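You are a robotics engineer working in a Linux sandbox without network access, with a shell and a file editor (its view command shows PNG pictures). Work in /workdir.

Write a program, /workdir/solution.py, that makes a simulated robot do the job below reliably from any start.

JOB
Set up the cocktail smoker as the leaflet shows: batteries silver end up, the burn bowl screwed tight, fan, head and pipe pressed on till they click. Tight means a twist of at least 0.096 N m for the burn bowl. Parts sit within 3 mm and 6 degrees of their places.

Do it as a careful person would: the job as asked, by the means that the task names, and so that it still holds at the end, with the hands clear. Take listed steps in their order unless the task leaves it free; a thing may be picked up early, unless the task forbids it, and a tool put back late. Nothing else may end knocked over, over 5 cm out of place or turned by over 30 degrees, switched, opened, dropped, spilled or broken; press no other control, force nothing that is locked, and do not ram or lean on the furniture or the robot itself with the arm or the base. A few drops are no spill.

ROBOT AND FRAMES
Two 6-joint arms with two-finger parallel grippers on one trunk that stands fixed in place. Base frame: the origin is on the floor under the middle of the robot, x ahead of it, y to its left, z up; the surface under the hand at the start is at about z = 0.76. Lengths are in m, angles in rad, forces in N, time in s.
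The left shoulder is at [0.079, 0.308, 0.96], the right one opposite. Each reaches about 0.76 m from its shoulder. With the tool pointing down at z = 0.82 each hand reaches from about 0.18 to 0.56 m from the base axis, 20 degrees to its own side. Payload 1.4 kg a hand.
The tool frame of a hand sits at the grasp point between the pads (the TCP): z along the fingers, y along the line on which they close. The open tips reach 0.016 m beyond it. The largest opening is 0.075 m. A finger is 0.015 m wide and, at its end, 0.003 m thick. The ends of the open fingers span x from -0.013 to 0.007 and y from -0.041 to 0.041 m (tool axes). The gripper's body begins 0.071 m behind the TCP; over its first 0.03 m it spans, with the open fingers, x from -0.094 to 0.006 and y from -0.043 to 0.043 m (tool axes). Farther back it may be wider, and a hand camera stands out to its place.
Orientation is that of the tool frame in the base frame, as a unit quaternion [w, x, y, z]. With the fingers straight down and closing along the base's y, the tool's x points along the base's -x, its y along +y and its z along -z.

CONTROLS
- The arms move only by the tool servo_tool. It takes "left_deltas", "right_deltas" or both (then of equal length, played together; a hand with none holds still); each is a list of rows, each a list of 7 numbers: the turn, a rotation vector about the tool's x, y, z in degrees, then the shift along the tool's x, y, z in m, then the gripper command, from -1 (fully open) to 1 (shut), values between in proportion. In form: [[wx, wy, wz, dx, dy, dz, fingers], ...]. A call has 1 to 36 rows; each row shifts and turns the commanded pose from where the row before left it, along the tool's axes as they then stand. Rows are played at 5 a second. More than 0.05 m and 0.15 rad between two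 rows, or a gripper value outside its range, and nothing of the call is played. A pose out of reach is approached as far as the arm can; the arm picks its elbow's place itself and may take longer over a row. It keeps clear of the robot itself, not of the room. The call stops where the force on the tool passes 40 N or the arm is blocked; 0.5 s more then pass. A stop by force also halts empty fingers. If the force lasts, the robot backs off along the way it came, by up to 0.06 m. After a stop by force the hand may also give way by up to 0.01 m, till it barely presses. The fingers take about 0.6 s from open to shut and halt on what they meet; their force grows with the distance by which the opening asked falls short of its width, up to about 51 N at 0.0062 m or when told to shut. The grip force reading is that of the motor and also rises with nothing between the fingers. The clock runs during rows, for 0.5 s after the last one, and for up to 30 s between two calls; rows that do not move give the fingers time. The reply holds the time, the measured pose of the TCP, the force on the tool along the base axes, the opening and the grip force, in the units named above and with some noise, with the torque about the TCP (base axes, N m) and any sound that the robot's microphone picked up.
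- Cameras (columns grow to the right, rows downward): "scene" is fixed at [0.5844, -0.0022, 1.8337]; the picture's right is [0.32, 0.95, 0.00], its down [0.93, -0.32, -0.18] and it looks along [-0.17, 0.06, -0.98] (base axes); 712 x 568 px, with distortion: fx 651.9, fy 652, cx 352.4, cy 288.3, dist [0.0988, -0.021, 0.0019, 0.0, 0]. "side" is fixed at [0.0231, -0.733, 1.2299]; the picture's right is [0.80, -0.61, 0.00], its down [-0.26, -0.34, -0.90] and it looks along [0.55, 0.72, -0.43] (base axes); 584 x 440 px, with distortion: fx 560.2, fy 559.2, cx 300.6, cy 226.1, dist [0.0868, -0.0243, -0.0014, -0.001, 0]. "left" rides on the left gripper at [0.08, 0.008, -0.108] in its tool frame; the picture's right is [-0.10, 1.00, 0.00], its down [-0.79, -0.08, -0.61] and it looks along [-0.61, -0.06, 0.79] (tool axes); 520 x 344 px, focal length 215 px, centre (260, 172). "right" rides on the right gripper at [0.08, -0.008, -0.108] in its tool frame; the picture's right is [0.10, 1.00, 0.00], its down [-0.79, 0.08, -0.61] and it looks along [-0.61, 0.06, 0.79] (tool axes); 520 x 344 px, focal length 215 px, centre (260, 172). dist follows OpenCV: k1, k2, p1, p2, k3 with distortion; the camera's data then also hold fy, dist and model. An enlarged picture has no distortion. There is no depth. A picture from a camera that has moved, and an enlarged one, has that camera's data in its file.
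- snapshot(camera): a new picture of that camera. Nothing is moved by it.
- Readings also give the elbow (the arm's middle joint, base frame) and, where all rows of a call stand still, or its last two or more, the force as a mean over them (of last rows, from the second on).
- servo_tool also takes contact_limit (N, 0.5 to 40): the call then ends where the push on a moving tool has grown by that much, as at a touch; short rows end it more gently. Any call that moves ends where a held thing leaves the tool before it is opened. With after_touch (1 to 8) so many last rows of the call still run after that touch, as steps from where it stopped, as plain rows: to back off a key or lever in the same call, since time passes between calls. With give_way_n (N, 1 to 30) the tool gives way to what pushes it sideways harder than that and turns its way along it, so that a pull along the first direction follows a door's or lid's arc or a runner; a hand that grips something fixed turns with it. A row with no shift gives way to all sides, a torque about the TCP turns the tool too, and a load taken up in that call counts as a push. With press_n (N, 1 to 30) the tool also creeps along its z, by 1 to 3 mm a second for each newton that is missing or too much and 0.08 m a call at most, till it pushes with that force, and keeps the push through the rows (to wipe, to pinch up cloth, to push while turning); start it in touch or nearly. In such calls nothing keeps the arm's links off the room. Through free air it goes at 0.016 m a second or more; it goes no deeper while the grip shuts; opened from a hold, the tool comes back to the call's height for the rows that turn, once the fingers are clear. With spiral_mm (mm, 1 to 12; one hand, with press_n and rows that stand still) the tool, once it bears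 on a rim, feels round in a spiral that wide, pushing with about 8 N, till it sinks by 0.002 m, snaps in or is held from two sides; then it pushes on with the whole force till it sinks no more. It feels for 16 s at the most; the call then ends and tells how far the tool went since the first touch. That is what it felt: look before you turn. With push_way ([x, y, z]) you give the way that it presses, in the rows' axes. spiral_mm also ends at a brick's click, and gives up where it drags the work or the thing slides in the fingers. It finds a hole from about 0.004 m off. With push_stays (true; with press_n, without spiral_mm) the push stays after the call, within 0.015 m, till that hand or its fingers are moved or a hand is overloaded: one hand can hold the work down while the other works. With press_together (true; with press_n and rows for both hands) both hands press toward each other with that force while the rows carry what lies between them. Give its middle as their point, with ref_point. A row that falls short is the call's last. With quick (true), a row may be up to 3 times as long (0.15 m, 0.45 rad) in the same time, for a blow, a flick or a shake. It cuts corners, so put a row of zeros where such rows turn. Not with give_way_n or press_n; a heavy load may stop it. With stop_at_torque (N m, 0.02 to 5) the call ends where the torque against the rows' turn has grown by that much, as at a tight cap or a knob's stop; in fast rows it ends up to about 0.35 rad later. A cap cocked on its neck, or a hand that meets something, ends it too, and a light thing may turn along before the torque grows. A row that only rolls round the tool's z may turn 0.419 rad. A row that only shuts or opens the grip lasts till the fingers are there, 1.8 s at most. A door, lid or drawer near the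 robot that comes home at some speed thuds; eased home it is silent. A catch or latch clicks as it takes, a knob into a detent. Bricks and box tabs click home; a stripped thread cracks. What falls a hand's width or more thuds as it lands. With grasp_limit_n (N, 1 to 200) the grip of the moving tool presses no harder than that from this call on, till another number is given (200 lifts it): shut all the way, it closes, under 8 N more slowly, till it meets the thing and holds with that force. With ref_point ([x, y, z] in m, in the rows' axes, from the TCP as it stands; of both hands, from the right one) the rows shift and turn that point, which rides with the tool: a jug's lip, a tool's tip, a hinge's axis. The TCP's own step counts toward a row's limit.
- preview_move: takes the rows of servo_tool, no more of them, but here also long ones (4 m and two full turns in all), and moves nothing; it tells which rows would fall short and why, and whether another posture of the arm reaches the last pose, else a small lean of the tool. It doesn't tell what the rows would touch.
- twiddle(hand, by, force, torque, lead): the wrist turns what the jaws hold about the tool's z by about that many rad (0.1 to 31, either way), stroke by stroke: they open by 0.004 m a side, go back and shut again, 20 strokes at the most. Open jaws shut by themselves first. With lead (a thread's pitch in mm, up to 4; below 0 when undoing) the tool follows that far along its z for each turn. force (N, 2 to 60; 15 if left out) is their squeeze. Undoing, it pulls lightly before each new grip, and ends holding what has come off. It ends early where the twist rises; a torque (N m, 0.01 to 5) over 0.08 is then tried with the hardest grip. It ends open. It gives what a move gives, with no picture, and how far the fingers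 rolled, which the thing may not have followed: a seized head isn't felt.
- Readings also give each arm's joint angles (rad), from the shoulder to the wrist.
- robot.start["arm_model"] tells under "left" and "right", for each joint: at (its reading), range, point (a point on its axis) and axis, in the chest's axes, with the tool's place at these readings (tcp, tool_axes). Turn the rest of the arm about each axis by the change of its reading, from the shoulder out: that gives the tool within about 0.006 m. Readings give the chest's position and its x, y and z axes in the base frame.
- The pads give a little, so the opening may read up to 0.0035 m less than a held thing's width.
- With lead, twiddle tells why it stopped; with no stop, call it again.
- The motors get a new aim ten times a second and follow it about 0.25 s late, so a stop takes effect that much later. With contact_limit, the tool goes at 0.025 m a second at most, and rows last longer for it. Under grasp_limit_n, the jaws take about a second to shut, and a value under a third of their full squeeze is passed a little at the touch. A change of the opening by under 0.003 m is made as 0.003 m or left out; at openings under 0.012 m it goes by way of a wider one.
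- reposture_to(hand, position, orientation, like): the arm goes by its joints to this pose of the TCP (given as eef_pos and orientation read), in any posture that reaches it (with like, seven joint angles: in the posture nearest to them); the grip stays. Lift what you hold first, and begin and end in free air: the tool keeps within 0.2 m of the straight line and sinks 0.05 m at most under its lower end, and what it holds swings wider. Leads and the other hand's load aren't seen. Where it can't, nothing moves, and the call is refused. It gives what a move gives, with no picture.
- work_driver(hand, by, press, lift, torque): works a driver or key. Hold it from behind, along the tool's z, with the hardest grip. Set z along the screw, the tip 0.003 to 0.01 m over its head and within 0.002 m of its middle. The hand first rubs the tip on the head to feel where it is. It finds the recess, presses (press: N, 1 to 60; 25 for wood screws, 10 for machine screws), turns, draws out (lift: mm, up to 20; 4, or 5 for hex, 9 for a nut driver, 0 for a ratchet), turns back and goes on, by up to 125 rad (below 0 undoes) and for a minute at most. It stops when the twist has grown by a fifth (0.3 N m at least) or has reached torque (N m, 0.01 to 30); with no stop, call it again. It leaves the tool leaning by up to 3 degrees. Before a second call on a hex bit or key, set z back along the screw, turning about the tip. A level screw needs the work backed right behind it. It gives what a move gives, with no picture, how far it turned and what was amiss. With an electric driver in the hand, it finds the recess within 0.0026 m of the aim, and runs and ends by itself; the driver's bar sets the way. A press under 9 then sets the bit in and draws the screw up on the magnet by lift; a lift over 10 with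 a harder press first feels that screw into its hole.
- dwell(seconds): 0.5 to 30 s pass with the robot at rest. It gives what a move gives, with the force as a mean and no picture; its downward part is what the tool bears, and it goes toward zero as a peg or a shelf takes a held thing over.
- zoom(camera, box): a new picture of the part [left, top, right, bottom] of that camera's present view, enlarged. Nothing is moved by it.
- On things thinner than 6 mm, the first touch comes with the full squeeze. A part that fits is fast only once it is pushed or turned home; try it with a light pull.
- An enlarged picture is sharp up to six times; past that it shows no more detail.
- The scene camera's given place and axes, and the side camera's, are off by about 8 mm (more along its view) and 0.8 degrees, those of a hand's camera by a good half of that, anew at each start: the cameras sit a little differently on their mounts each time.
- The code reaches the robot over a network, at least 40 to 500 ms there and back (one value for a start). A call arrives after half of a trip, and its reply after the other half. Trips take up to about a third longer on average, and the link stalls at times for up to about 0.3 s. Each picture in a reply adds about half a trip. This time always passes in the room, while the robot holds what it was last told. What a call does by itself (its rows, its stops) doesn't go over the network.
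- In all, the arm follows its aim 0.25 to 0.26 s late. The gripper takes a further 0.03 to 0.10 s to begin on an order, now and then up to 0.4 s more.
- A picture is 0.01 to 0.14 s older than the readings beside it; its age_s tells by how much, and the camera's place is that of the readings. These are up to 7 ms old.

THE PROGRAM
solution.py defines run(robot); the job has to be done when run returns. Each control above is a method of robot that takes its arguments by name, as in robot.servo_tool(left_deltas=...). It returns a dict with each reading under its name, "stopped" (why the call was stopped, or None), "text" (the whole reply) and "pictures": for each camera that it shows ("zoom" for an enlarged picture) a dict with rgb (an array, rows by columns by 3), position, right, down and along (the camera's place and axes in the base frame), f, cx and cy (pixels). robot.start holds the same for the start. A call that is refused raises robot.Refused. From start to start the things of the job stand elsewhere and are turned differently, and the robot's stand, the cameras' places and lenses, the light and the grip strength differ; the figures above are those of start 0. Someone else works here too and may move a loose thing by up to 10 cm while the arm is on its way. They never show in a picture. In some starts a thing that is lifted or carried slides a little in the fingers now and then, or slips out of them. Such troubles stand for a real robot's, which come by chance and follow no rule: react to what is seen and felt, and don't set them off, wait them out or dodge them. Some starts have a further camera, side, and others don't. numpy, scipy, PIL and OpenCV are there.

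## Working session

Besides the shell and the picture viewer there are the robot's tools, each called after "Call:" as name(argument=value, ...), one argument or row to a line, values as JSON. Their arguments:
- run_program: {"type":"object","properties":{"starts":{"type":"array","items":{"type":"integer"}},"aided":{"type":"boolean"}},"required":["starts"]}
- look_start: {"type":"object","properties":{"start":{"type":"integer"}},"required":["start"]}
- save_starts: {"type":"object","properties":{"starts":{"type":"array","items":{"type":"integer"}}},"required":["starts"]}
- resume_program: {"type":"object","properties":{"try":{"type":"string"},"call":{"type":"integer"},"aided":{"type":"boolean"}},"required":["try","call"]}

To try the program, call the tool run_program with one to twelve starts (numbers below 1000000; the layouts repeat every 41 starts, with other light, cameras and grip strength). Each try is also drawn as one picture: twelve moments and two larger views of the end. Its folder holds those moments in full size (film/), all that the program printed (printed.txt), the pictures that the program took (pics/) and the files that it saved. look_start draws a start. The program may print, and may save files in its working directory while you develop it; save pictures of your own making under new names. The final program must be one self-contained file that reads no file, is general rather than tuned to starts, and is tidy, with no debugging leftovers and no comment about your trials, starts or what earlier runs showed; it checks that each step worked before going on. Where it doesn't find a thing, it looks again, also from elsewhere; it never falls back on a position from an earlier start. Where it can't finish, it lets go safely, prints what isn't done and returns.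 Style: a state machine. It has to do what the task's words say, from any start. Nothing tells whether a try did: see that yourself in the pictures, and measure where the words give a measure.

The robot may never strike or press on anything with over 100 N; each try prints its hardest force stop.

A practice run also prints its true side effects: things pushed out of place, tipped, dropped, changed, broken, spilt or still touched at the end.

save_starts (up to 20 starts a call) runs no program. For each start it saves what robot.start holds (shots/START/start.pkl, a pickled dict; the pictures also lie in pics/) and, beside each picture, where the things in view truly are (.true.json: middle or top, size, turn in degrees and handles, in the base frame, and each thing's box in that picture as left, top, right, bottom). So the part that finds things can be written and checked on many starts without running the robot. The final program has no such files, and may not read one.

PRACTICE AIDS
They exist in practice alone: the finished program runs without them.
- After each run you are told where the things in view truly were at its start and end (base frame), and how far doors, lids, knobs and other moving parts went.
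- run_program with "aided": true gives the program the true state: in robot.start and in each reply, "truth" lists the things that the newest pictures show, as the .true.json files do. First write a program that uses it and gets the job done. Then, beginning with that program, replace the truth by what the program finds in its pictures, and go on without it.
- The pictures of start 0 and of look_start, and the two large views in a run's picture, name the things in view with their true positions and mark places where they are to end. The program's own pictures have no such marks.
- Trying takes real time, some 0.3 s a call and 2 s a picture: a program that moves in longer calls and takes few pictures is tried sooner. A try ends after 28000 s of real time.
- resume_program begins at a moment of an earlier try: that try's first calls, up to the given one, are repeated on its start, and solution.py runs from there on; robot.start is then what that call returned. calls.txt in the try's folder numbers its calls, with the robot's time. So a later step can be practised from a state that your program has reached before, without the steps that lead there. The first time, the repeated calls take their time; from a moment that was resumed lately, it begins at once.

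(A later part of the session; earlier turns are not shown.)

```bash
cd /workdir && cat src/plan.py src/sight.py
```

```text
# ---------------------------------------------------------------- grips

@dataclass(frozen=True)
class Part:
    """How a part is held and where it goes; lengths in millimetres, forces in newtons."""
    base: str           # what it goes on
    seat: tuple         # where its foot is let go, in the axes of the base
    sink: float         # how far it goes down once it has met the base
    width: float        # between the pads
    tips: float         # height of the fingertips over its foot
    push: float = 0     # the most that it is pressed with while it is held
    slant: float = 0    # how much of that push goes along its x as well, so that it doesn't tip
    crown: tuple = ()   # where the fingertips can press on it
    clicks: bool = False
    keyed: bool = False
    axis: float = 0     # where it is gripped along its x
    spare: float = 0    # how far from its foot it is picked up if it has tumbled
    squeeze: float = 35
    over: float = 22    # how high over the entry it is carried in
    fall: float = 0     # how far it sinks once it is let go
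    play: float = 2.5   # how far aside it may end


PARTS = {
    "first battery": Part("board", (CELL_X, CELL_Y, 43.7), 32.7, 14.2, 36, 28, crown=(0, 0, 50), spare=14),
    "second battery": Part("board", (CELL_X, -CELL_Y, 43.7), 32.7, 14.2, 36, 28, crown=(0, 0, 50), spare=14),
    "fan": Part("board", (MOTOR_X, 0, 82), 9.5, 32, 2, 28, crown=(0, 0, 13.8), clicks=True, spare=6, squeeze=45),
    "head": Part("board", (UNIT_X, 0, UNIT_TOP), 6, 18, 31.5, 24, crown=(-2, 0, LID), clicks=True, keyed=True,
                 axis=SOCKET_X, squeeze=60),
    "bowl": Part("head", (STUD_X, 0, LID), 8.8, 26.9, 12, spare=17),
    "pellet": Part("bowl", (0, 0, 12), 14, 15.1, 18, 4, crown=(0, 0, 29.7), spare=9, squeeze=20),
    "glass": Part("board", (RING_X, 0, DECK), 6.5, 57, 42, spare=42, squeeze=20),
    "ice": Part("glass", (0, 0, 48.5), 0, 40, 11, squeeze=15, over=28, fall=38, play=8),
    "dome": Part("board", (RING_X, 0, DECK), 6.5, 24, 113.5, squeeze=45, over=75),
    "pipe": Part("head", (SOCKET_X - LEG_X, 0, LID), 15.5, 9.9, 0, 32, 0.37, (41, 0, BAR_Z + 5), clicks=True, keyed=True,
                 squeeze=60),
}
Plan = namedtuple("Plan", "cost arm pick put taker meeting grip", defaults=(np.inf, *[None] * 6))
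HEADINGS = np.radians(np.arange(0, 360, 10))


def side_grip(point, heading, tilt):
    """Tool pose with a pad on each side of the upright through a point, the fingertips reaching down to it."""
    R = tool_axes(heading, tilt)
    return pose(R, point + (8 * np.cos(tilt) + 8.5 * np.sin(tilt)) * MM * UP - R @ PAD)


def bar_grip(along, lean, heading, tilt):
    """Tool pose, in the pipe's axes, across its bar: tilted along it and leaning about it.

    The pads have to keep off the bends, or their squeeze rolls the pipe into line with the fingers.
    """
    return pose(rx(lean) @ tool_axes(heading, tilt), np.array([along, 0, BAR_Z]) * MM) @ shift(8, 0, -5)


def fitting_grips(name):
    """Rows of grips, in the part's axes, that can put it in place, and what each row costs.

    The grips of one row differ only by a turn of a round part about its axis.
    """
    part = PARTS[name]
    if name == "pipe":
        specs = corners((-27, 0, 27), np.radians(np.arange(-100, 101, 10)), (0, np.pi), np.radians(np.arange(-30, 46, 15)))
        costs = 4 * np.abs(specs[:, 1]) + 6 * np.abs(specs[:, 3]) + (27 - specs[:, 0]) / 6
        return np.array([[bar_grip(*spec)] for spec in specs]), costs
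    tilts, point = np.radians(np.arange(0, 66, 5)), np.array([part.axis, 0, part.tips]) * MM
    grips = np.array([[side_grip(point, heading, tilt) for heading in HEADINGS] for tilt in tilts])
    return (grips.reshape(-1, 1, 4, 4), np.repeat(5 * tilts, len(HEADINGS))) if part.keyed else (grips, 5 * tilts)


def rescue_grips(name, P):
    """Grips, in the part's axes, that take it up from the tumbled pose P, and what each costs."""
    spots, specs = [((0, 0, PARTS[name].spare), P[:3, 2])], []
    if name == "pipe":
        spots = [((x, 0, BAR_Z), P[:3, 0]) for x in (-27, 0, 27)] + [((x, 0, 46), P[:3, 2]) for x in (LEG_X, -LEG_X)]
    for spot, axis in spots:
        point = apply(P, np.array(spot) * MM)
        point[2] = max(point[2] - 0.009, apply(P, SHAPES[name].points)[:, 2].min() + MM)
        headings = HEADINGS if abs(axis[2]) > 0.7 else np.arctan2(axis[1], axis[0]) + np.array([0, np.pi])
        specs += product([point], headings, np.radians(np.arange(-20, 51, 5)))
    return inv(P) @ np.array([side_grip(*spec) for spec in specs]), np.array([3 * abs(spec[2]) for spec in specs])


def backed(T, by):
    """The tool pose drawn back upward, the pads staying in their planes."""
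    return moved(T, by * unit(UP - T[2, 1] * T[:3, 1]))


def strain(arm, tools, lift=0.0, gauge=None):
    """How ill each of the tool poses suits the arm, given that it has to come down to them from lift above."""
    q = ik(arm.hand, tools)
    slack, above = arm.slack(q), arm.slack(ik(arm.hand, moved(tools, lift * UP)))
    cost = 12 * np.maximum(0.5 - slack, 0) + 12 * np.maximum(0.3 - above, 0)
    cost += 0.3 * q[..., 5] ** 2 + 2 * (q[..., 4] - np.pi / 2) ** 2
    cost[np.minimum(slack, above) < 0.08] = np.inf
    if gauge:
        room = np.array([min(gauge(backed(T, by)) for by in (0, 0.015)) for T in tools[cost < np.inf]])
        cramped = np.maximum(0.008 - room, 0) / 0.003 + (room < 0.001) * (15 - room / MM)
        cost[cost < np.inf] += np.where(room > -0.01, cramped, np.inf)
    return cost


class Planner:
    """Chooses the arms and the grips that take a part from where it is to its goal."""

    def __init__(self, room, name, goal, failed):
        self.room, self.name, self.part, self.failed = room, name, PARTS[name], failed
        self.place, (self.grips, self.costs) = room.bodies()[name][1], fitting_grips(name)
        self.puts = {}
        for arm in room.arms.values():
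            gauge = room.gauge(arm, self.part.width + 5, [*SIDE, name, *["glass"] * (name == "ice")])
            costs = strain(arm, goal @ self.grips, (self.part.sink + self.part.over) * MM, gauge)
            if name == "pipe":
                rolled = [turned(goal, rot(goal[:3, 0] * a), apply(goal, BAR_Z * MM * UP)) for a in (-0.12, 0.12)]
                costs = (costs + np.minimum(np.max([strain(arm, P @ self.grips, 0.02) for P in rolled], 0), 20)) / 2
                costs[self.grips[..., 0, 3] < 0.014] = np.inf
            self.puts[arm] = self.costs + costs.min(1), goal @ self.grips[range(len(costs)), costs.argmin(1)]

    def picking(self, arm, grips):
        """What it costs to pick the part up by each grip; those like one that has failed cost more."""
        tools = self.place @ grips
        costs = strain(arm, tools, 0.05, self.room.gauge(arm, min(self.part.width + 14, OPEN), SIDE))
        for T in self.failed:
            costs += 3 * (np.abs((tools - T) * [1, 1, 1, 10]).max((-2, -1)) < 0.3)
        return costs

    def direct(self, arm):
        picks, (puts, tools) = self.picking(arm, self.grips), self.puts[arm]
        row = (picks.min(1) + puts).argmin()
        return Plan(picks[row].min() + puts[row], arm, self.place @ self.grips[row, picks[row].argmin()], tools[row])

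    def lifts(self, arm):
        """The grips by which this arm might pick the part up without having to put it in place, and their costs."""
        grips, costs = (self.grips[:, 0], self.costs / 8) if upright(self.place) else rescue_grips(self.name, self.place)
        return grips, costs + self.picking(arm, grips)

    def shifted(self, arm):
        """The part is only picked up, to be put down where it can be gripped better."""
        grips, costs = self.lifts(arm)
        return Plan(costs.min() + 40, arm, self.place @ grips[costs.argmin()])

    def apart(self, *grips):
        """How far two hands are from each other while they hold the part by these grips."""
        width = round(self.part.width + 14)
        return min(self.room.clearance(apply(one, hand_skin(width)), [(hand_shape(width), other)])
                   for one, other in permutations(grips))

    def relayed(self, giver, taker, puts, tools):
        """One hand picks the part up and passes it to the other, which turns it farther than one wrist can."""
        firsts, picks = ([inv(giver.hold)], np.zeros(1)) if giver.load else self.lifts(giver)
        chosen = [k for k in picks.argsort()[:60] if picks[k] < picks.min() + 15]
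        rows = [(row, G) for row in puts.argsort() if puts[row] < puts.min() + 20 for G in self.grips[row, ::3]][:60]
        if not chosen or not rows:
            return Plan()
        turns = np.radians(corners(range(0, 360, 15), range(0, 121, 30), range(0, 360, 30)))
        middle = pose(p=-SHAPES[self.name].middle)
        meetings = np.array([pose(rz(a) @ ry(b) @ rz(c), [0.33, 0, 0.96]) @ middle for a, b, c in turns])
        gives = np.array([picks[k] + strain(giver, meetings @ firsts[k]) + turns[:, 1] for k in chosen])
        takes = np.array([puts[row] + strain(taker, meetings @ G, 0.02) for row, G in rows])
        totals = np.array([(give + takes).min(1) for give in gives])
        best = Plan()
        for a, b in zip(*np.unravel_index(totals.argsort(None), totals.shape)):
            if totals[a, b] >= best.cost:
                break
            first, (row, second) = firsts[chosen[a]], rows[b]
            room = self.apart(first, second)
            cost = totals[a, b] + max(0.02 - room, 0) / 0.003
            if room > 0.004 and cost < best.cost:
                best = Plan(cost, giver, self.place @ first, tools[row], taker, meetings[(gives[a] + takes[b]).argmin()], second)
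        return best

    def swapped(self, giver, taker):
        """The free hand takes the part from the other: to put it in place, or else to hand it back in a better grip."""
        held, wanted = inv(giver.hold), self.grips[self.puts[giver][0].argmin(), 0]
        free = [self.apart(G, held) > 0.01 and self.apart(G, wanted) > 0.01 for G in self.grips[:, 0]]
        choices = self.puts[taker], (np.where(free, 15 + self.costs / 8, np.inf), [None] * len(free))
        return min((self.relayed(giver, taker, *choice) for choice in choices), key=lambda plan: plan.cost)

    def best(self):
        arms = self.room.arms.values()
        plans = [self.direct(arm) for arm in arms] if upright(self.place) or self.name == "glass" else []
        if not upright(self.place) or self.name == "pipe":
            plans += [self.relayed(giver, taker, *self.puts[taker]) for giver, taker in permutations(arms)]
            plans += [self.shifted(arm) for arm in arms]
        return min(plans, key=lambda plan: plan.cost)


# ---------------------------------------------------------------- seeing

Search = namedtuple("Search", "span step grain least")
SEARCHES = {"rack": Search(360, 8, 4, 0.55), "first battery": Search(1, 1, 1.2, 0.55),
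            "second battery": Search(1, 1, 1.2, 0.55), "pellet": Search(1, 1, 1.2, 0.6), "stand": Search(360, 8, 4, 0.5),
            "pipe": Search(360, 5, 2, 0.55), "head": Search(360, 12, 3, 0.55), "fan": Search(36, 12, 1.5, 0.6),
            "bowl": Search(1, 1, 1.5, 0.55), "mould": Search(1, 1, 2, 0.6), "ice": Search(1, 1, 1.5, 0.55),
            "dome": Search(1, 1, 3, 0.53), "glass": Search(1, 1, 2, 0.42)}
TURNS = {"fan": (-9, 0, 9, 18), "head": (-8, -4, 0, 4, 8), "pipe": (-6, -3, 0, 3, 6), "stand": (-6, -3, 0, 3, 6)}
LOOKOUTS = ((0.33, 0.3, 1.05, 0.4), (0.33, 0.14, 1.02, 0.2), (0.44, 0.36, 1.0, 0.5), (0.27, 0.32, 1.0, 0.1))
BOARD_VIEWS = ((10, 0, 0.16, 0.17), (25, 30, 0.12, 0.15), (20, -40, 0.12, 0.16), (30, 0, 0.08, 0.14),
               (0, 0, 0.22, 0.14), (5, 25, 0.2, 0.2), (35, -20, 0.1, 0.19))


def upright(T):
    return T[2, 2] > 0.7


def on_ground(T, height):
    return pose(rz(yaw_of(T)), [*T[:2, 3], height])


class Sight:
    """Takes pictures, finds the things in them, and calibrates the arms."""

    def __init__(self, link, room):
        self.link, self.room = link, room
        self.scene, self.landmark = Eye(link, "scene"), SHAPES["board"]
        self.sightings, self.fingers, self.boards = [], {}, {}

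    def overview(self, eye, count):
        """A camera's whole view, put together from count by count enlarged parts."""
        boxes = [np.r_[np.maximum(eye.frame * at / count - 4, 0), np.minimum(eye.frame * (at + 1) / count + 4, eye.frame)]
                 for at in corners(range(count), range(count))]
        return View(mosaic([eye.picture(box) for box in boxes]), eye.camera)

    def look(self, eye, points=None, margin=0.0):
        """A view from a camera, enlarged on the points if there are any."""
        box = None
        if points is not None:
            c = apply(inv(eye.camera), points)
            depth = np.maximum(c[:, 2:], 0.03)
            pixels, pad = eye.centre + eye.f * c[:, :2] / depth, eye.f * margin / depth.min()
            low, high = np.clip([pixels.min(0) - pad, pixels.max(0) + pad], 0, eye.frame)
            half = eye.frame / 2 * np.clip(((high - low) / eye.frame).max(), 1 / 6, 1)
            middle = np.clip((low + high) / 2, half, eye.frame - half)
            box = np.r_[middle - half, middle + half]
        view = View(eye.picture(box), eye.camera)
        view.blockers = list(self.room.bodies().values())
        return view

    def prospect(self, arm, T, *hands):
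        """The view, without a picture, that a hand would have at the tool pose T, past these other hands."""
        view = View({"rgb": np.zeros((*arm.frame[::-1], 0)), "f": arm.f, "cx": arm.centre[0], "cy": arm.centre[1]},
                    T @ arm.mount)
        view.blockers = [*self.room.standing().values(), *hands]
        return view

    def overviews(self, first):
        """Views of the table, one after another: from the scene camera, then from the hands, first one first."""
        arms = sorted(self.room.arms.values(), key=lambda arm: arm is not first)
        for arm in arms:
            self.room.park(arm)
        yield self.overview(self.scene, 3)
        for lookout, arm in product(LOOKOUTS, arms):
            if not arm.load:
                arm.opening = OPEN
                self.room.hover(arm, *lookout)
                yield self.overview(arm, 3)

    def spot(self, view, shape, search, shunned):
        """Best fit of a shape that stands on the table or on a plate, clear of the other things and the shunned places."""
        reach = np.clip((view.eye[2] - TABLE) * (0.09 if search.span > 1 else 0.055), 0.03, 0.1)
        spots = corners(np.arange(0.26 + reach, 0.82, 2 * reach), np.arange(-0.55 + reach, 0.58, 2 * reach), [TABLE])
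        spots = spots[view.inside(view.project(spots), -0.1 * view.size.max())]
        poses = [pose(rz(a), p) for a in np.radians(np.arange(0, search.span, search.step)) for p in spots]
        view.blockers = others = list(self.room.bodies().values())

        def grounded(T):
            T = moved(T, (view.eye - T[:3, 3]) * (self.room.ground(T[:3, 3]) - TABLE) / (view.eye[2] - TABLE))
            free = (all(np.linalg.norm(T[:2, 3] - place[:2]) > max(0.7 * shape.box[1, 0], 0.02) for place in shunned)
                    and self.room.clearance(apply(T, shape.points), others) > -0.015
                    and self.room.clearance(apply(T, [shape.middle]), others) > 0)
            return T if free and view.share(shape, T) > 0.4 else None

        found = sweep(view, shape, poses, 1.45 * reach, search.grain * MM, best=8, grounded=grounded)
        fits = [refine([view], shape, T, spread((0.3, 0.3, 6), (6, 6, 2)), 0.006, rounds=4) for T in found]
        return best_fit([fit._replace(support=fit.support - 0.3 * (1 - view.share(shape, fit.pose)) ** 2) for fit in fits])

    def register(self, view):
        """Puts a view's camera right by the board, and places the board if it is missing. Tells whether it is seen."""
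        places, search = self.room.places, Search(360, 6, 5, 0.55)
        known = places.pop("board", None)
        B = self.spot(view, self.landmark, search, []).pose
        starts = [moved(B, (view.eye - B[:3, 3]) * part) for part in np.linspace(-0.045, 0.045, 7)]
        fit = best_fit([refine([view], self.landmark, T, spread(1, 15), 0.004, rounds=4) for T in starts])
        if fit.support > search.least:
            known = on_ground(fit.pose, TABLE) if known is None else known
            view.camera = known @ inv(fit.pose) @ view.camera
        if known is not None:
            places["board"] = known
        return fit.support > search.least

    def survey(self, view, layouts, shunned, margin):
        """Places the things of whichever layout fits a view from above best, if by more than the margin so far.

        Gives the margin by which their best fit has passed.
        """
        name, places = next(iter(layouts[0])), self.room.places
        found = {member: places.pop(member) for member in layouts[0] if member in places}
        view = view.matte() if name == "pipe" else view
        for layout in layouts:
            search = SEARCHES[name]
            if abs(layout[name][2, 2]) < 0.7 and search.span < 360:
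                search = search._replace(span=360, step=12)
            fit = self.spot(view, Shape.joined([(SHAPES[member], at) for member, at in layout.items()]), search, shunned)
            if fit.support - search.least > margin:
                T = on_ground(fit.pose, self.room.ground(fit.pose[:3, 3]))
                found, margin = {member: T @ at for member, at in layout.items()}, fit.support - search.least
        places.update(found)
        return margin

    def vantage(self, arm, target, tilt, swing, back, up):
        """Tool pose that lies back from and above the target, or None if the arm can't be there."""
        heading = bearing(arm.hand, target) + np.radians(swing) * np.array([0.6, 1])
        T = pose(tool_axes(heading[1], np.radians(tilt)), target + up * UP - back * rz(heading[0])[:, 0])
        free = arm.slack(ik(arm.hand, T)) > 0.12 and self.room.gauge(arm, OPEN)(T) > 0.035
        return T if free else None

    def post(self, arm, worker, tools, staying):
        """The tool pose from which a hand best sees the board and the load of the working hand at its tool poses.

        Poses near the present one are worth so much more as staying says. None if there is no room anywhere.
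        """
        shape, hand = SHAPES[worker.load], hand_shape(round(OPEN))
        target = apply(np.mean(tools, 0) @ worker.hold, shape.middle)
        across = unit(target - (tools[-1] @ worker.mount)[:3, 3])

        def worth(T):
            views = [self.prospect(arm, T, (hand, T), (hand_shape(round(worker.width)), tool)) for tool in tools]
            seen = sum(view.share(shape, tool @ worker.hold) for view, tool in zip(views, tools))
            ray = target - views[0].eye
            return (seen + views[-1].share(self.landmark, self.room.places["board"])
                    + np.linalg.norm(np.cross(across, unit(ray))) - 2 * np.linalg.norm(ray)
                    + staying * (gap(arm.tool, T)[0] < 0.001 + 0.05 * (staying < 0)))

        specs = product((25, 45), -SIDE[arm.hand] * np.array([-15, 0, 15, 30, 45]), (0.19, 0.24, 0.29), (0.07, 0.13))
        posts = [T for T in (arm.tool, *(self.vantage(arm, target, *spec) for spec in specs)) if T is not None
                 and self.room.clearance(apply(T, hand_skin(round(OPEN))), [(hand, tool) for tool in tools]) > 0.025]
        return max(posts, key=worth, default=None)

    def fit_board(self, arm, reach):
        """Fit of the board, within reach of its known place, as this hand's camera sees it."""
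        shape, B = self.landmark, self.room.places["board"]
        views = [self.look(arm)]
        rolls = np.radians(np.arange(-9, 10, 3)) if reach > 0.02 else [0.0]
        axis = unit(B[:3, 3] - views[0].eye)
        found = sweep(views[0], shape, [turned(B, rot(axis * a), B[:3, 3]) for a in rolls], reach, 2 * MM)
        B = best_fit([refine(views, shape, T, spread(4, 10), 0.008, rounds=4) for T in found] or
                     [Fit(B, None, 0, 0, 0)]).pose
        for xs, height in (((45, 120), 85), ((-115, -10), 25)):
            views.append(self.look(arm, apply(B, corners(xs, (-35, 35), (15, height)) * MM), 0.005))
        return refine(views, shape, B, spread(4, 10), 0.004)

    def locate(self, views, name, guesses, reach, slack, rests=False):
        """Fit of a thing that is within reach of one of the guessed poses, the first by preference.

        It may lean off that pose by about slack degrees. If it rests on something, it is about as high as guessed.
        A single view is searched at several depths.
        """
        shape, cov, fits = SHAPES[name], spread((slack, slack, 5), 4), []
        for T in guesses:
            middle, poses = apply(T, shape.middle), [T @ pose(rz(a)) for a in np.radians(TURNS.get(name, [0]))]
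            if rests and not upright(T):
                poses += [turned(T, rz(a), middle) for a in (-0.12, -0.06, 0.06, 0.12)]
            rays = [way * unit(views[0].eye - middle) for way in (1, -1) if len(views) == 1]
            poses += [moved(S, 0.8 * reach * ray * [1, 1, not rests]) for S, ray in product(poses, rays)]
            starts = [S for view in views
                      for S in sweep(view, shape, poses, reach, 0.8 * MM, 2 + len(rays), copy if rests else None)]
            fit = best_fit([refine(views, shape, S, cov, 0.002, rounds=4) for S in (T, *starts)])
            starts = [moved(fit.pose, 0.005 * ray) for ray in rays]
            fits.append(best_fit([fit] + [refine(views, shape, S, cov, 0.002, rounds=4) for S in starts]))
        return best_fit(fits) if best_fit(fits).support > fits[0].support + 0.04 else fits[0]

    def board_for(self, arm):
        """Where this hand's camera has the board, or None if it sees too little of it."""
        known = self.boards.get(arm)
        if known is None or max(gap(known[0], arm.camera)) > 0.0005:
            fits = (self.fit_board(arm, reach) for reach in (0.012, 0.11))
            sound = (fit.pose for fit in fits if fit.support > 0.5 and np.sqrt(np.diag(fit.cov)[3:]).max() < MM)
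            self.boards[arm] = arm.camera, next(sound, None)
        return self.boards[arm][1]

    def views_of(self, name, T, reach):
        """Close views of a thing near the pose T on the board, each camera put right by what it sees of the board."""
        views = []
        for arm in self.room.arms.values():
            if self.board_for(arm) is not None:
                change = self.room.places["board"] @ inv(self.board_for(arm))
                views.append(self.look(arm, apply(inv(change) @ T, SHAPES[name].points), reach))
                views[-1].camera = change @ arm.camera
        return views

    def fit_fingers(self, arm, views):
        """Finds the camera's mount from views of the fingers, taken at the present opening."""
        shape, prior = finger_shape(arm.width), inv(arm.given_mount)
        for view in views:
            view.camera, view.blockers = np.eye(4), []
        cov = np.linalg.inv(adjoint(prior)) @ spread(0.6, 4) @ np.linalg.inv(adjoint(prior)).T
        starts = [moved(prior, np.array(by) * MM) for by in product((-5, 0, 5), repeat=3)]
        fit = best_fit([refine(views, shape, T, cov, 0.003, prior, 4) for T in starts])
        if fit.support > 0.45:
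            self.fingers[arm.hand] = fit.pose, fit.cov + spread(0.1, 0.2)
        else:
            self.fingers[arm.hand] = prior, cov
        return fit

    def calibrate(self, arm):
        """Views the board from several sides to find the arm's joint offsets. Tells whether enough views fitted."""
        finger_views, count = [], 0
        arm.opening = 44.0
        for spec in BOARD_VIEWS:
            T = self.vantage(arm, apply(self.room.places["board"], [-0.03 * SIDE[arm.hand], 0, 0.03]), *spec)
            if count == 5 or T is None:
                continue
            self.room.travel(arm, T, 0.04)
            fit = self.fit_board(arm, 0.07 if count == 0 else 0.035 if count == 1 else 0.015)
            finger_views.append(self.look(arm, apply(arm.tool, corners((-25, 7), (-32, 32), (-25, 16)) * MM)))
            if fit.support > 0.6:
                count += 1
                self.sightings.append((arm, arm.joints - arm.offsets, inv(fit.pose) @ arm.camera))
                self.solve()
        self.fit_fingers(arm, finger_views)
        self.solve()
        return count >= 3

    def calibrate_scene(self):
        view = self.look(self.scene, apply(self.room.places["board"], self.landmark.points), 0.06)
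        self.register(view)
        self.scene.mount = view.camera

    def solve(self):
        """Joint offsets, camera mounts and board pose that explain all sightings of the board."""
        arms = list(self.room.arms.values())
        board = self.room.places["board"]
        priors = [self.fingers.get(arm.hand, (inv(arm.given_mount), spread(0.6, 4))) for arm in arms]
        weights = [np.linalg.cholesky(np.linalg.inv(cov)).T for _, cov in priors]

        def unpack(x):
            mounts = [inv(tool @ twist(m)) for (tool, _), m in zip(priors, x[15:].reshape(2, 6))]
            return board @ pose(rz(x[0]), [x[1], x[2], 0]), x[3:15].reshape(2, 6), mounts

        def misses(x):
            B, offsets, mounts = unpack(x)
            out = [x[:3] / [0.015, 0.015, 0.015], x[3:15] / 0.08, weights[0] @ x[15:21], weights[1] @ x[21:]]
            for arm, q, camera in self.sightings:
                k = arms.index(arm)
                miss = untwist(inv(fk(arm.hand, q + offsets[k]) @ mounts[k]) @ B @ camera)
                out += [np.degrees(miss[:3]) / 0.2, miss[3:] / (0.7 * MM)]
            return np.concatenate(out)

        B, offsets, mounts = unpack(least_squares(misses, np.zeros(27), loss="soft_l1", f_scale=2, x_scale=0.01).x)
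        for arm, offset, mount in zip(arms, offsets, mounts):
            arm.offsets, arm.mount = offset, mount
        change = B @ inv(board)
        self.room.places.update({name: change @ T for name, T in self.room.places.items()})
```

```bash
cd /workdir && sed -n 1,330p src/job.py
```

```text
# ---------------------------------------------------------------- the job

TWIST = 0.16    # N m at which the bowl counts as tight, with room over the 0.096 that is asked for
HARDEST = 34    # N, short of the force that stops the arm


class State(Enum):
    CHOOSE = auto()
    FIND = auto()
    CALIBRATE = auto()
    APPROACH = auto()
    GRASP = auto()
    HAND_OVER = auto()
    CARRY = auto()
    ALIGN = auto()
    INSERT = auto()
    PRESS = auto()
    THREAD = auto()
    SCREW = auto()
    TIGHTEN = auto()
    RECENTRE = auto()
    RELEASE = auto()
    CHECK = auto()
    POKE = auto()
    LOST = auto()
    BACK_OFF = auto()
    SWAP = auto()
    PUT_DOWN = auto()
    GIVE_UP = auto()
    FINISH = auto()
    DONE = auto()


PATIENCE = {State.CHOOSE: 40, State.SCREW: 40, State.FIND: 8}    # visits to a state for one part


class Job:
    """The state machine. Each state is the method of its name, which returns the next state."""

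    def __init__(self, robot):
        self.link = Link(robot)
        self.arms = self.link.arms
        self.room = Room(self.arms)
        self.sight = Sight(self.link, self.room)
        self.places = self.room.places
        self.todo, self.untouched = list(PARTS), set(PARTS)
        self.arm, self.plan, self.arc, self.twists, self.calibrated = self.arms["right"], Plan(), (0, 0), 0, False
        self.visits, self.failed, self.misses, self.doubts = Counter(), [], [], {}

    def run(self, state=State.CHOOSE):
        while state is not State.DONE:
            self.visits[state] += 1
            if self.visits[state] > PATIENCE.get(state, 12):
                state = State.GIVE_UP
            elif self.arm.load and self.arm.width < self.part.width / 2 and state is not State.FINISH:
                state = State.LOST
            try:
                state = getattr(self, state.name.lower())()
            except Slipped:
                state = State.LOST
            except (Blocked, self.link.robot.Refused):
                state = State.BACK_OFF

    # ------------------------------------------------------------ what is known of the part in hand

    @property
    def name(self):
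        return self.todo[0]

    @property
    def part(self):
        return PARTS[self.name]

    @property
    def shape(self):
        return SHAPES[self.name]

    @property
    def other(self):
        return next(arm for arm in self.arms.values() if arm is not self.arm)

    @property
    def goal(self):
        return self.places[self.part.base] @ shift(*self.part.seat)

    @property
    def held(self):
        return self.arm.tool @ self.arm.hold

    @property
    def height(self):
        """How far the held part is over its seat, in millimetres."""
        return (self.held[2, 3] - self.goal[2, 3]) / MM

    @property
    def clicked(self):
        return self.link.heard.rfind("snap") > self.link.heard.rfind("pop")

    @property
    def missing(self):
        return [name for name in SEARCHES if name in self.todo and name not in (*self.places, self.arm.load)]

    def layouts(self, name):
        """The ways in which a thing may stand or lie, each with the poses of all that goes with it."""
        if name not in self.untouched:
            return [{name: rest} for rest in (UPRIGHT, *TUMBLED.get(name, ()))]
        for holder, seats in HOLDERS.items():
            if name in seats:
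                return [{holder: UPRIGHT, **{rider: at for rider, at in seats.items() if rider in self.untouched}}]
        return [{name: UPRIGHT}]

    def relocate(self, change):
        """Corrects the place of the part, and of all that goes with it."""
        self.places.update({name: change @ self.places[name] for name in self.layouts(self.name)[0]})

    def set_board(self, B):
        """Takes the board, with all that is on it, to stand at B."""
        self.places["board"] = on_ground(B, TABLE)
        self.places.setdefault("leaflet", self.places["board"])
        for name, part in PARTS.items():
            if name not in self.todo:
                self.places[name] = self.places[part.base] @ shift(*part.seat) @ shift(0, 0, -part.fall)

    def follow_board(self):
        """Takes the board's place from the working hand's camera, else from the other. Tells whether either sees it."""
        for arm in (self.arm, self.other):
            if self.sight.board_for(arm) is not None:
                self.set_board(self.sight.board_for(arm))
                return True
        return False

    def tool_for(self, P):
        """Tool pose that puts the held part at P; a round part may be turned in any way."""
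        if not self.part.keyed:
            R = self.plan.put[:3, :3] @ self.arm.hold[:3, :3]
            P = pose(R if self.name == "ice" else rot(np.cross(R[:, 2], P[:3, 2])) @ R, P[:3, 3])
        return P @ inv(self.arm.hold)

    def rise(self, T, P):
        """How far the tool at T has to draw back for its tips to pass over the part at P."""
        return apply(P, self.shape.points)[:, 2].max() - apply(T, TIP)[2] + 0.012

    def pivoted(self, *degrees):
        """The held part's pose, and its poses had it turned between the pads by each of these angles either way."""
        tool, axes = self.arm.tool, [self.arm.tool[:3, 1]] + [self.held[:3, 0]] * (self.name == "pipe")
        return [self.held] + [turned(self.held, rot(axis * way * angle), apply(tool, PAD))
                              for angle, way, axis in product(np.radians(degrees), (1, -1), axes)]

    def showing(self, T, P):
        """How much of the part at P the working hand's camera would see from the tool pose T."""
        view = self.sight.prospect(self.arm, T, (hand_shape(round(self.arm.opening)), T))
        return view.share(self.shape, P) if self.arm.slack(ik(self.arm.hand, T)) > 0.05 else 0

    def sighted(self, arm, name, guesses, reach, slack):
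        """Where this hand's camera has a thing, or None."""
        view, rests = self.sight.look(arm, apply(guesses[0], SHAPES[name].points), reach), name in self.places
        glossy = name == "pipe" and rests and not upright(guesses[0])
        fit = self.sight.locate([view.matte() if glossy else view], name, guesses, reach, slack, rests)
        return fit.pose if fit.support > 0.45 else None

    def turn_round(self, slack):
        """Tells whether the part, or its holder if it has one, is seen to face the other way, and puts its place right."""
        name = next(iter(self.layouts(self.name)[0]))
        P = self.places[name]
        reverse = P @ pose(rz(np.pi)) if self.part.keyed else turned(P, rz(np.pi), apply(P, self.shape.middle))
        seen = self.sighted(self.arm, name, [P, reverse], 0.02, slack)
        if seen is None or gap(seen, reverse)[1] > 1:
            return False
        self.relocate(reverse @ inv(P))
        return True

    def measure(self, *searches):
        """Where both hands' cameras have the part with respect to the board, or None.

        Each search is a list of guesses and a reach; they are made in turn until one fits well.
        """
        P, least = None, 0.42
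        for guesses, reach in searches:
            fit = self.sight.locate(self.sight.views_of(self.name, guesses[0], reach), self.name, guesses, reach, 2)
            if fit.support > least:
                P, least = fit.pose, fit.support + 0.06
            if fit.support > 0.57:
                break
        return P

    def offset(self):
        """Where the held part's foot is, in millimetres from its seat."""
        P = self.measure(([self.held], 0.004))
        return (inv(self.goal) @ (self.held if P is None else P))[:3, 3] / MM

    # ------------------------------------------------------------ moves that several states make

    def close_on(self, arm, T, P, deeper=0.0):
        """Brings the open fingers to the tool pose T and shuts them on the part at P. Tells whether they hold it.

        They go on by deeper, unless they meet the table first.
        """
        arm.glide(backed(T, 0.004), 0.3)
        arm.adrift |= not arm.settle(backed(T, 0.004), PAD, 1.5 * MM)
        arm.glide(backed(T, -deeper), 0.1)
        if gap(arm.tool, T)[0] > 0.0045 + deeper:
            return False
        arm.hold = inv(arm.tool) @ P
        arm.grip(0, self.part.squeeze)
        if -4 < arm.width - self.part.width < 2:
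            return True
        arm.grip(self.part.width + 14)
        return False

    def let_go(self, P, by):
        """Opens the fingers by so many millimetres and draws them up off the part, which stays at P."""
        arm, self.places[self.name] = self.arm, P
        arm.unload()
        arm.grip(self.part.width + by)
        if arm.width < arm.opening - 1.5:
            arm.grip(arm.width - 3)
        arm.glide(backed(arm.tool, self.rise(arm.tool, P)), 0.25)

    def bear_down(self, T, point, most):
        """Presses ever harder with a point of the tool until the part is home, as it is with the tool at T."""
        arm, force, start = self.arm, 0, self.arm.aimed
        give = arm.give(arm.joints, self.goal[:3, :3] @ [self.part.slant, 0, -1], point)
        while force < most and arm.play(start + np.outer(np.minimum(force + np.array([1, 2, 3, 4, 4, 4]), most), give)):
            force = min(force + 4, most)
            x, y, z = (arm.tool - T)[:3, 3] / MM
            home = self.clicked and "pop" not in self.link.heard if self.part.clicks else force > 4 and z < -0.1 * force
            if home or np.hypot(x, y) > 12:
                break
        arm.play(start + np.outer(np.linspace(0.8 * force, 0, int(force) // 4 + 2), give))
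        arm.glide(moved(arm.tool, 0.002 * UP), 0.1)

    def round_bowl(self, start, end, height=0.5):
        """Joint angles that swing the hand round the bowl's axis from one angle to another."""
        T, angles = self.tool_for(self.goal @ shift(0, 0, height)), np.linspace(start, end, int(abs(end - start) / 0.08) + 2)
        return [ik(self.arm.hand, turned(T, rz(angle), self.goal[:3, 3])) for angle in angles]

    def regrip(self, angle, squeeze):
        """Opens the fingers, swings them round the bowl and shuts them again. Tells whether they hold it."""
        arm = self.arm
        arm.grip(self.part.width + 10)
        path = self.round_bowl(yaw_of(arm.tool @ inv(self.tool_for(self.goal))), angle)
        if gap(arm.tool, fk(arm.hand, path[0]))[0] > 0.008:
            return False
        arm.follow([arm.joints, *path], 1.3)
        arm.grip(0, squeeze)
        return abs(arm.width - self.part.width) < 2.5

    # ------------------------------------------------------------ states

    def choose(self):
        if not self.todo:
            return State.FINISH
        if "board" not in self.places or self.calibrated and self.name in self.missing:
            return State.FIND
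        if not self.calibrated:
            return State.CALIBRATE
        if not self.arm.load:
            return State.APPROACH
        if self.plan.taker is self.other:
            return State.HAND_OVER
        if self.plan.put is None:
            return State.SWAP if self.plan.taker else State.PUT_DOWN
        return State.CARRY

    def find(self):
        """Looks for all that is missing or doubtful, from one place after another, asking less of each later view."""
        shunned = [p for p, q in combinations(self.misses, 2) if np.linalg.norm(p - q) < 0.02]
        for count, view in enumerate(self.sight.overviews(self.arm)):
            if "board" not in self.places and self.sight.register(view):
                self.set_board(self.places["board"])
            for name in SEARCHES:
                if name in (*self.missing, *self.doubts):
                    self.doubts[name] = self.sight.survey(view, self.layouts(name), shunned, self.doubts.get(name, 0))
            self.doubts = {name: margin for name, margin in self.doubts.items() if 0 < margin < 0.25 - 0.04 * count}
            if "board" in self.places and not (self.calibrated and (self.missing or self.doubts)):
                return State.CHOOSE
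        hopeless = ("board" not in self.places or self.name in self.missing) and not self.misses
        self.misses = []
        return State.GIVE_UP if hopeless else State.CHOOSE

    def calibrate(self):
        """Calibrates the arms and the scene camera on the board; all else is then looked for anew."""
        self.doubts.clear()
        for arm in self.arms.values():
            if not self.sight.calibrate(arm):
                self.places.clear()
                return State.FIND
            self.room.park(arm)
        for name in set(self.places) - {"board", "leaflet"}:
            del self.places[name]
        self.sight.calibrate_scene()
        self.calibrated = True
        return State.FIND

    def approach(self):
        """Plans the grips, and finds the part exactly on the way down to it."""
        self.plan = Planner(self.room, self.name, self.goal, self.failed).best()
        P, pick, untouched = self.places[self.name], self.plan.pick, self.name in self.untouched
        if self.plan.cost == np.inf:
            return State.LOST
        self.arm = arm = self.plan.arm
        if gap(self.other.tool, pick)[0] < 0.25:
            self.room.park(self.other)
        arm.opening, lies, slack = min(self.part.width + 18, OPEN), abs(P[2, 2]) < 0.7, 0.7 if untouched else 4
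        starts = [backed(pick, self.rise(pick, P) + up) for up in (0.025, 0.055, 0.085, 0.115)]
        self.room.travel(arm, max(starts, key=lambda T: min(self.showing(T, P), 0.6)))
        if (lies or untouched and self.part.keyed) and self.turn_round(slack):
            return State.APPROACH
        for reach in (0.02, 0.005):
            middle, seen = apply(P, self.shape.middle), self.sighted(arm, self.name, [P], reach, slack)
            if seen is None or untouched and abs(apply(seen, self.shape.middle)[2] - middle[2]) > 0.013:
                self.failed.append(pick)
                return State.LOST
            yaw, slide = yaw_of(seen @ inv(P)), apply(seen, self.shape.middle) - middle
            change = moved(turned(UPRIGHT, rz(yaw * (lies or self.part.keyed)), middle), slide)
            self.relocate(change)
            self.places[self.name] = P = moved(turned(P, rz(yaw), middle), slide)
            pick = change @ pick
            if reach > 0.01:
                arm.glide(backed(pick, self.rise(pick, P)), 0.5)
            if self.showing(arm.tool, P) < 0.45:
                break
        self.plan = self.plan._replace(pick=pick)
        return State.GRASP

    def grasp(self):
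        arm, P = self.arm, self.places[self.name]
        self.untouched.discard(self.name)
```

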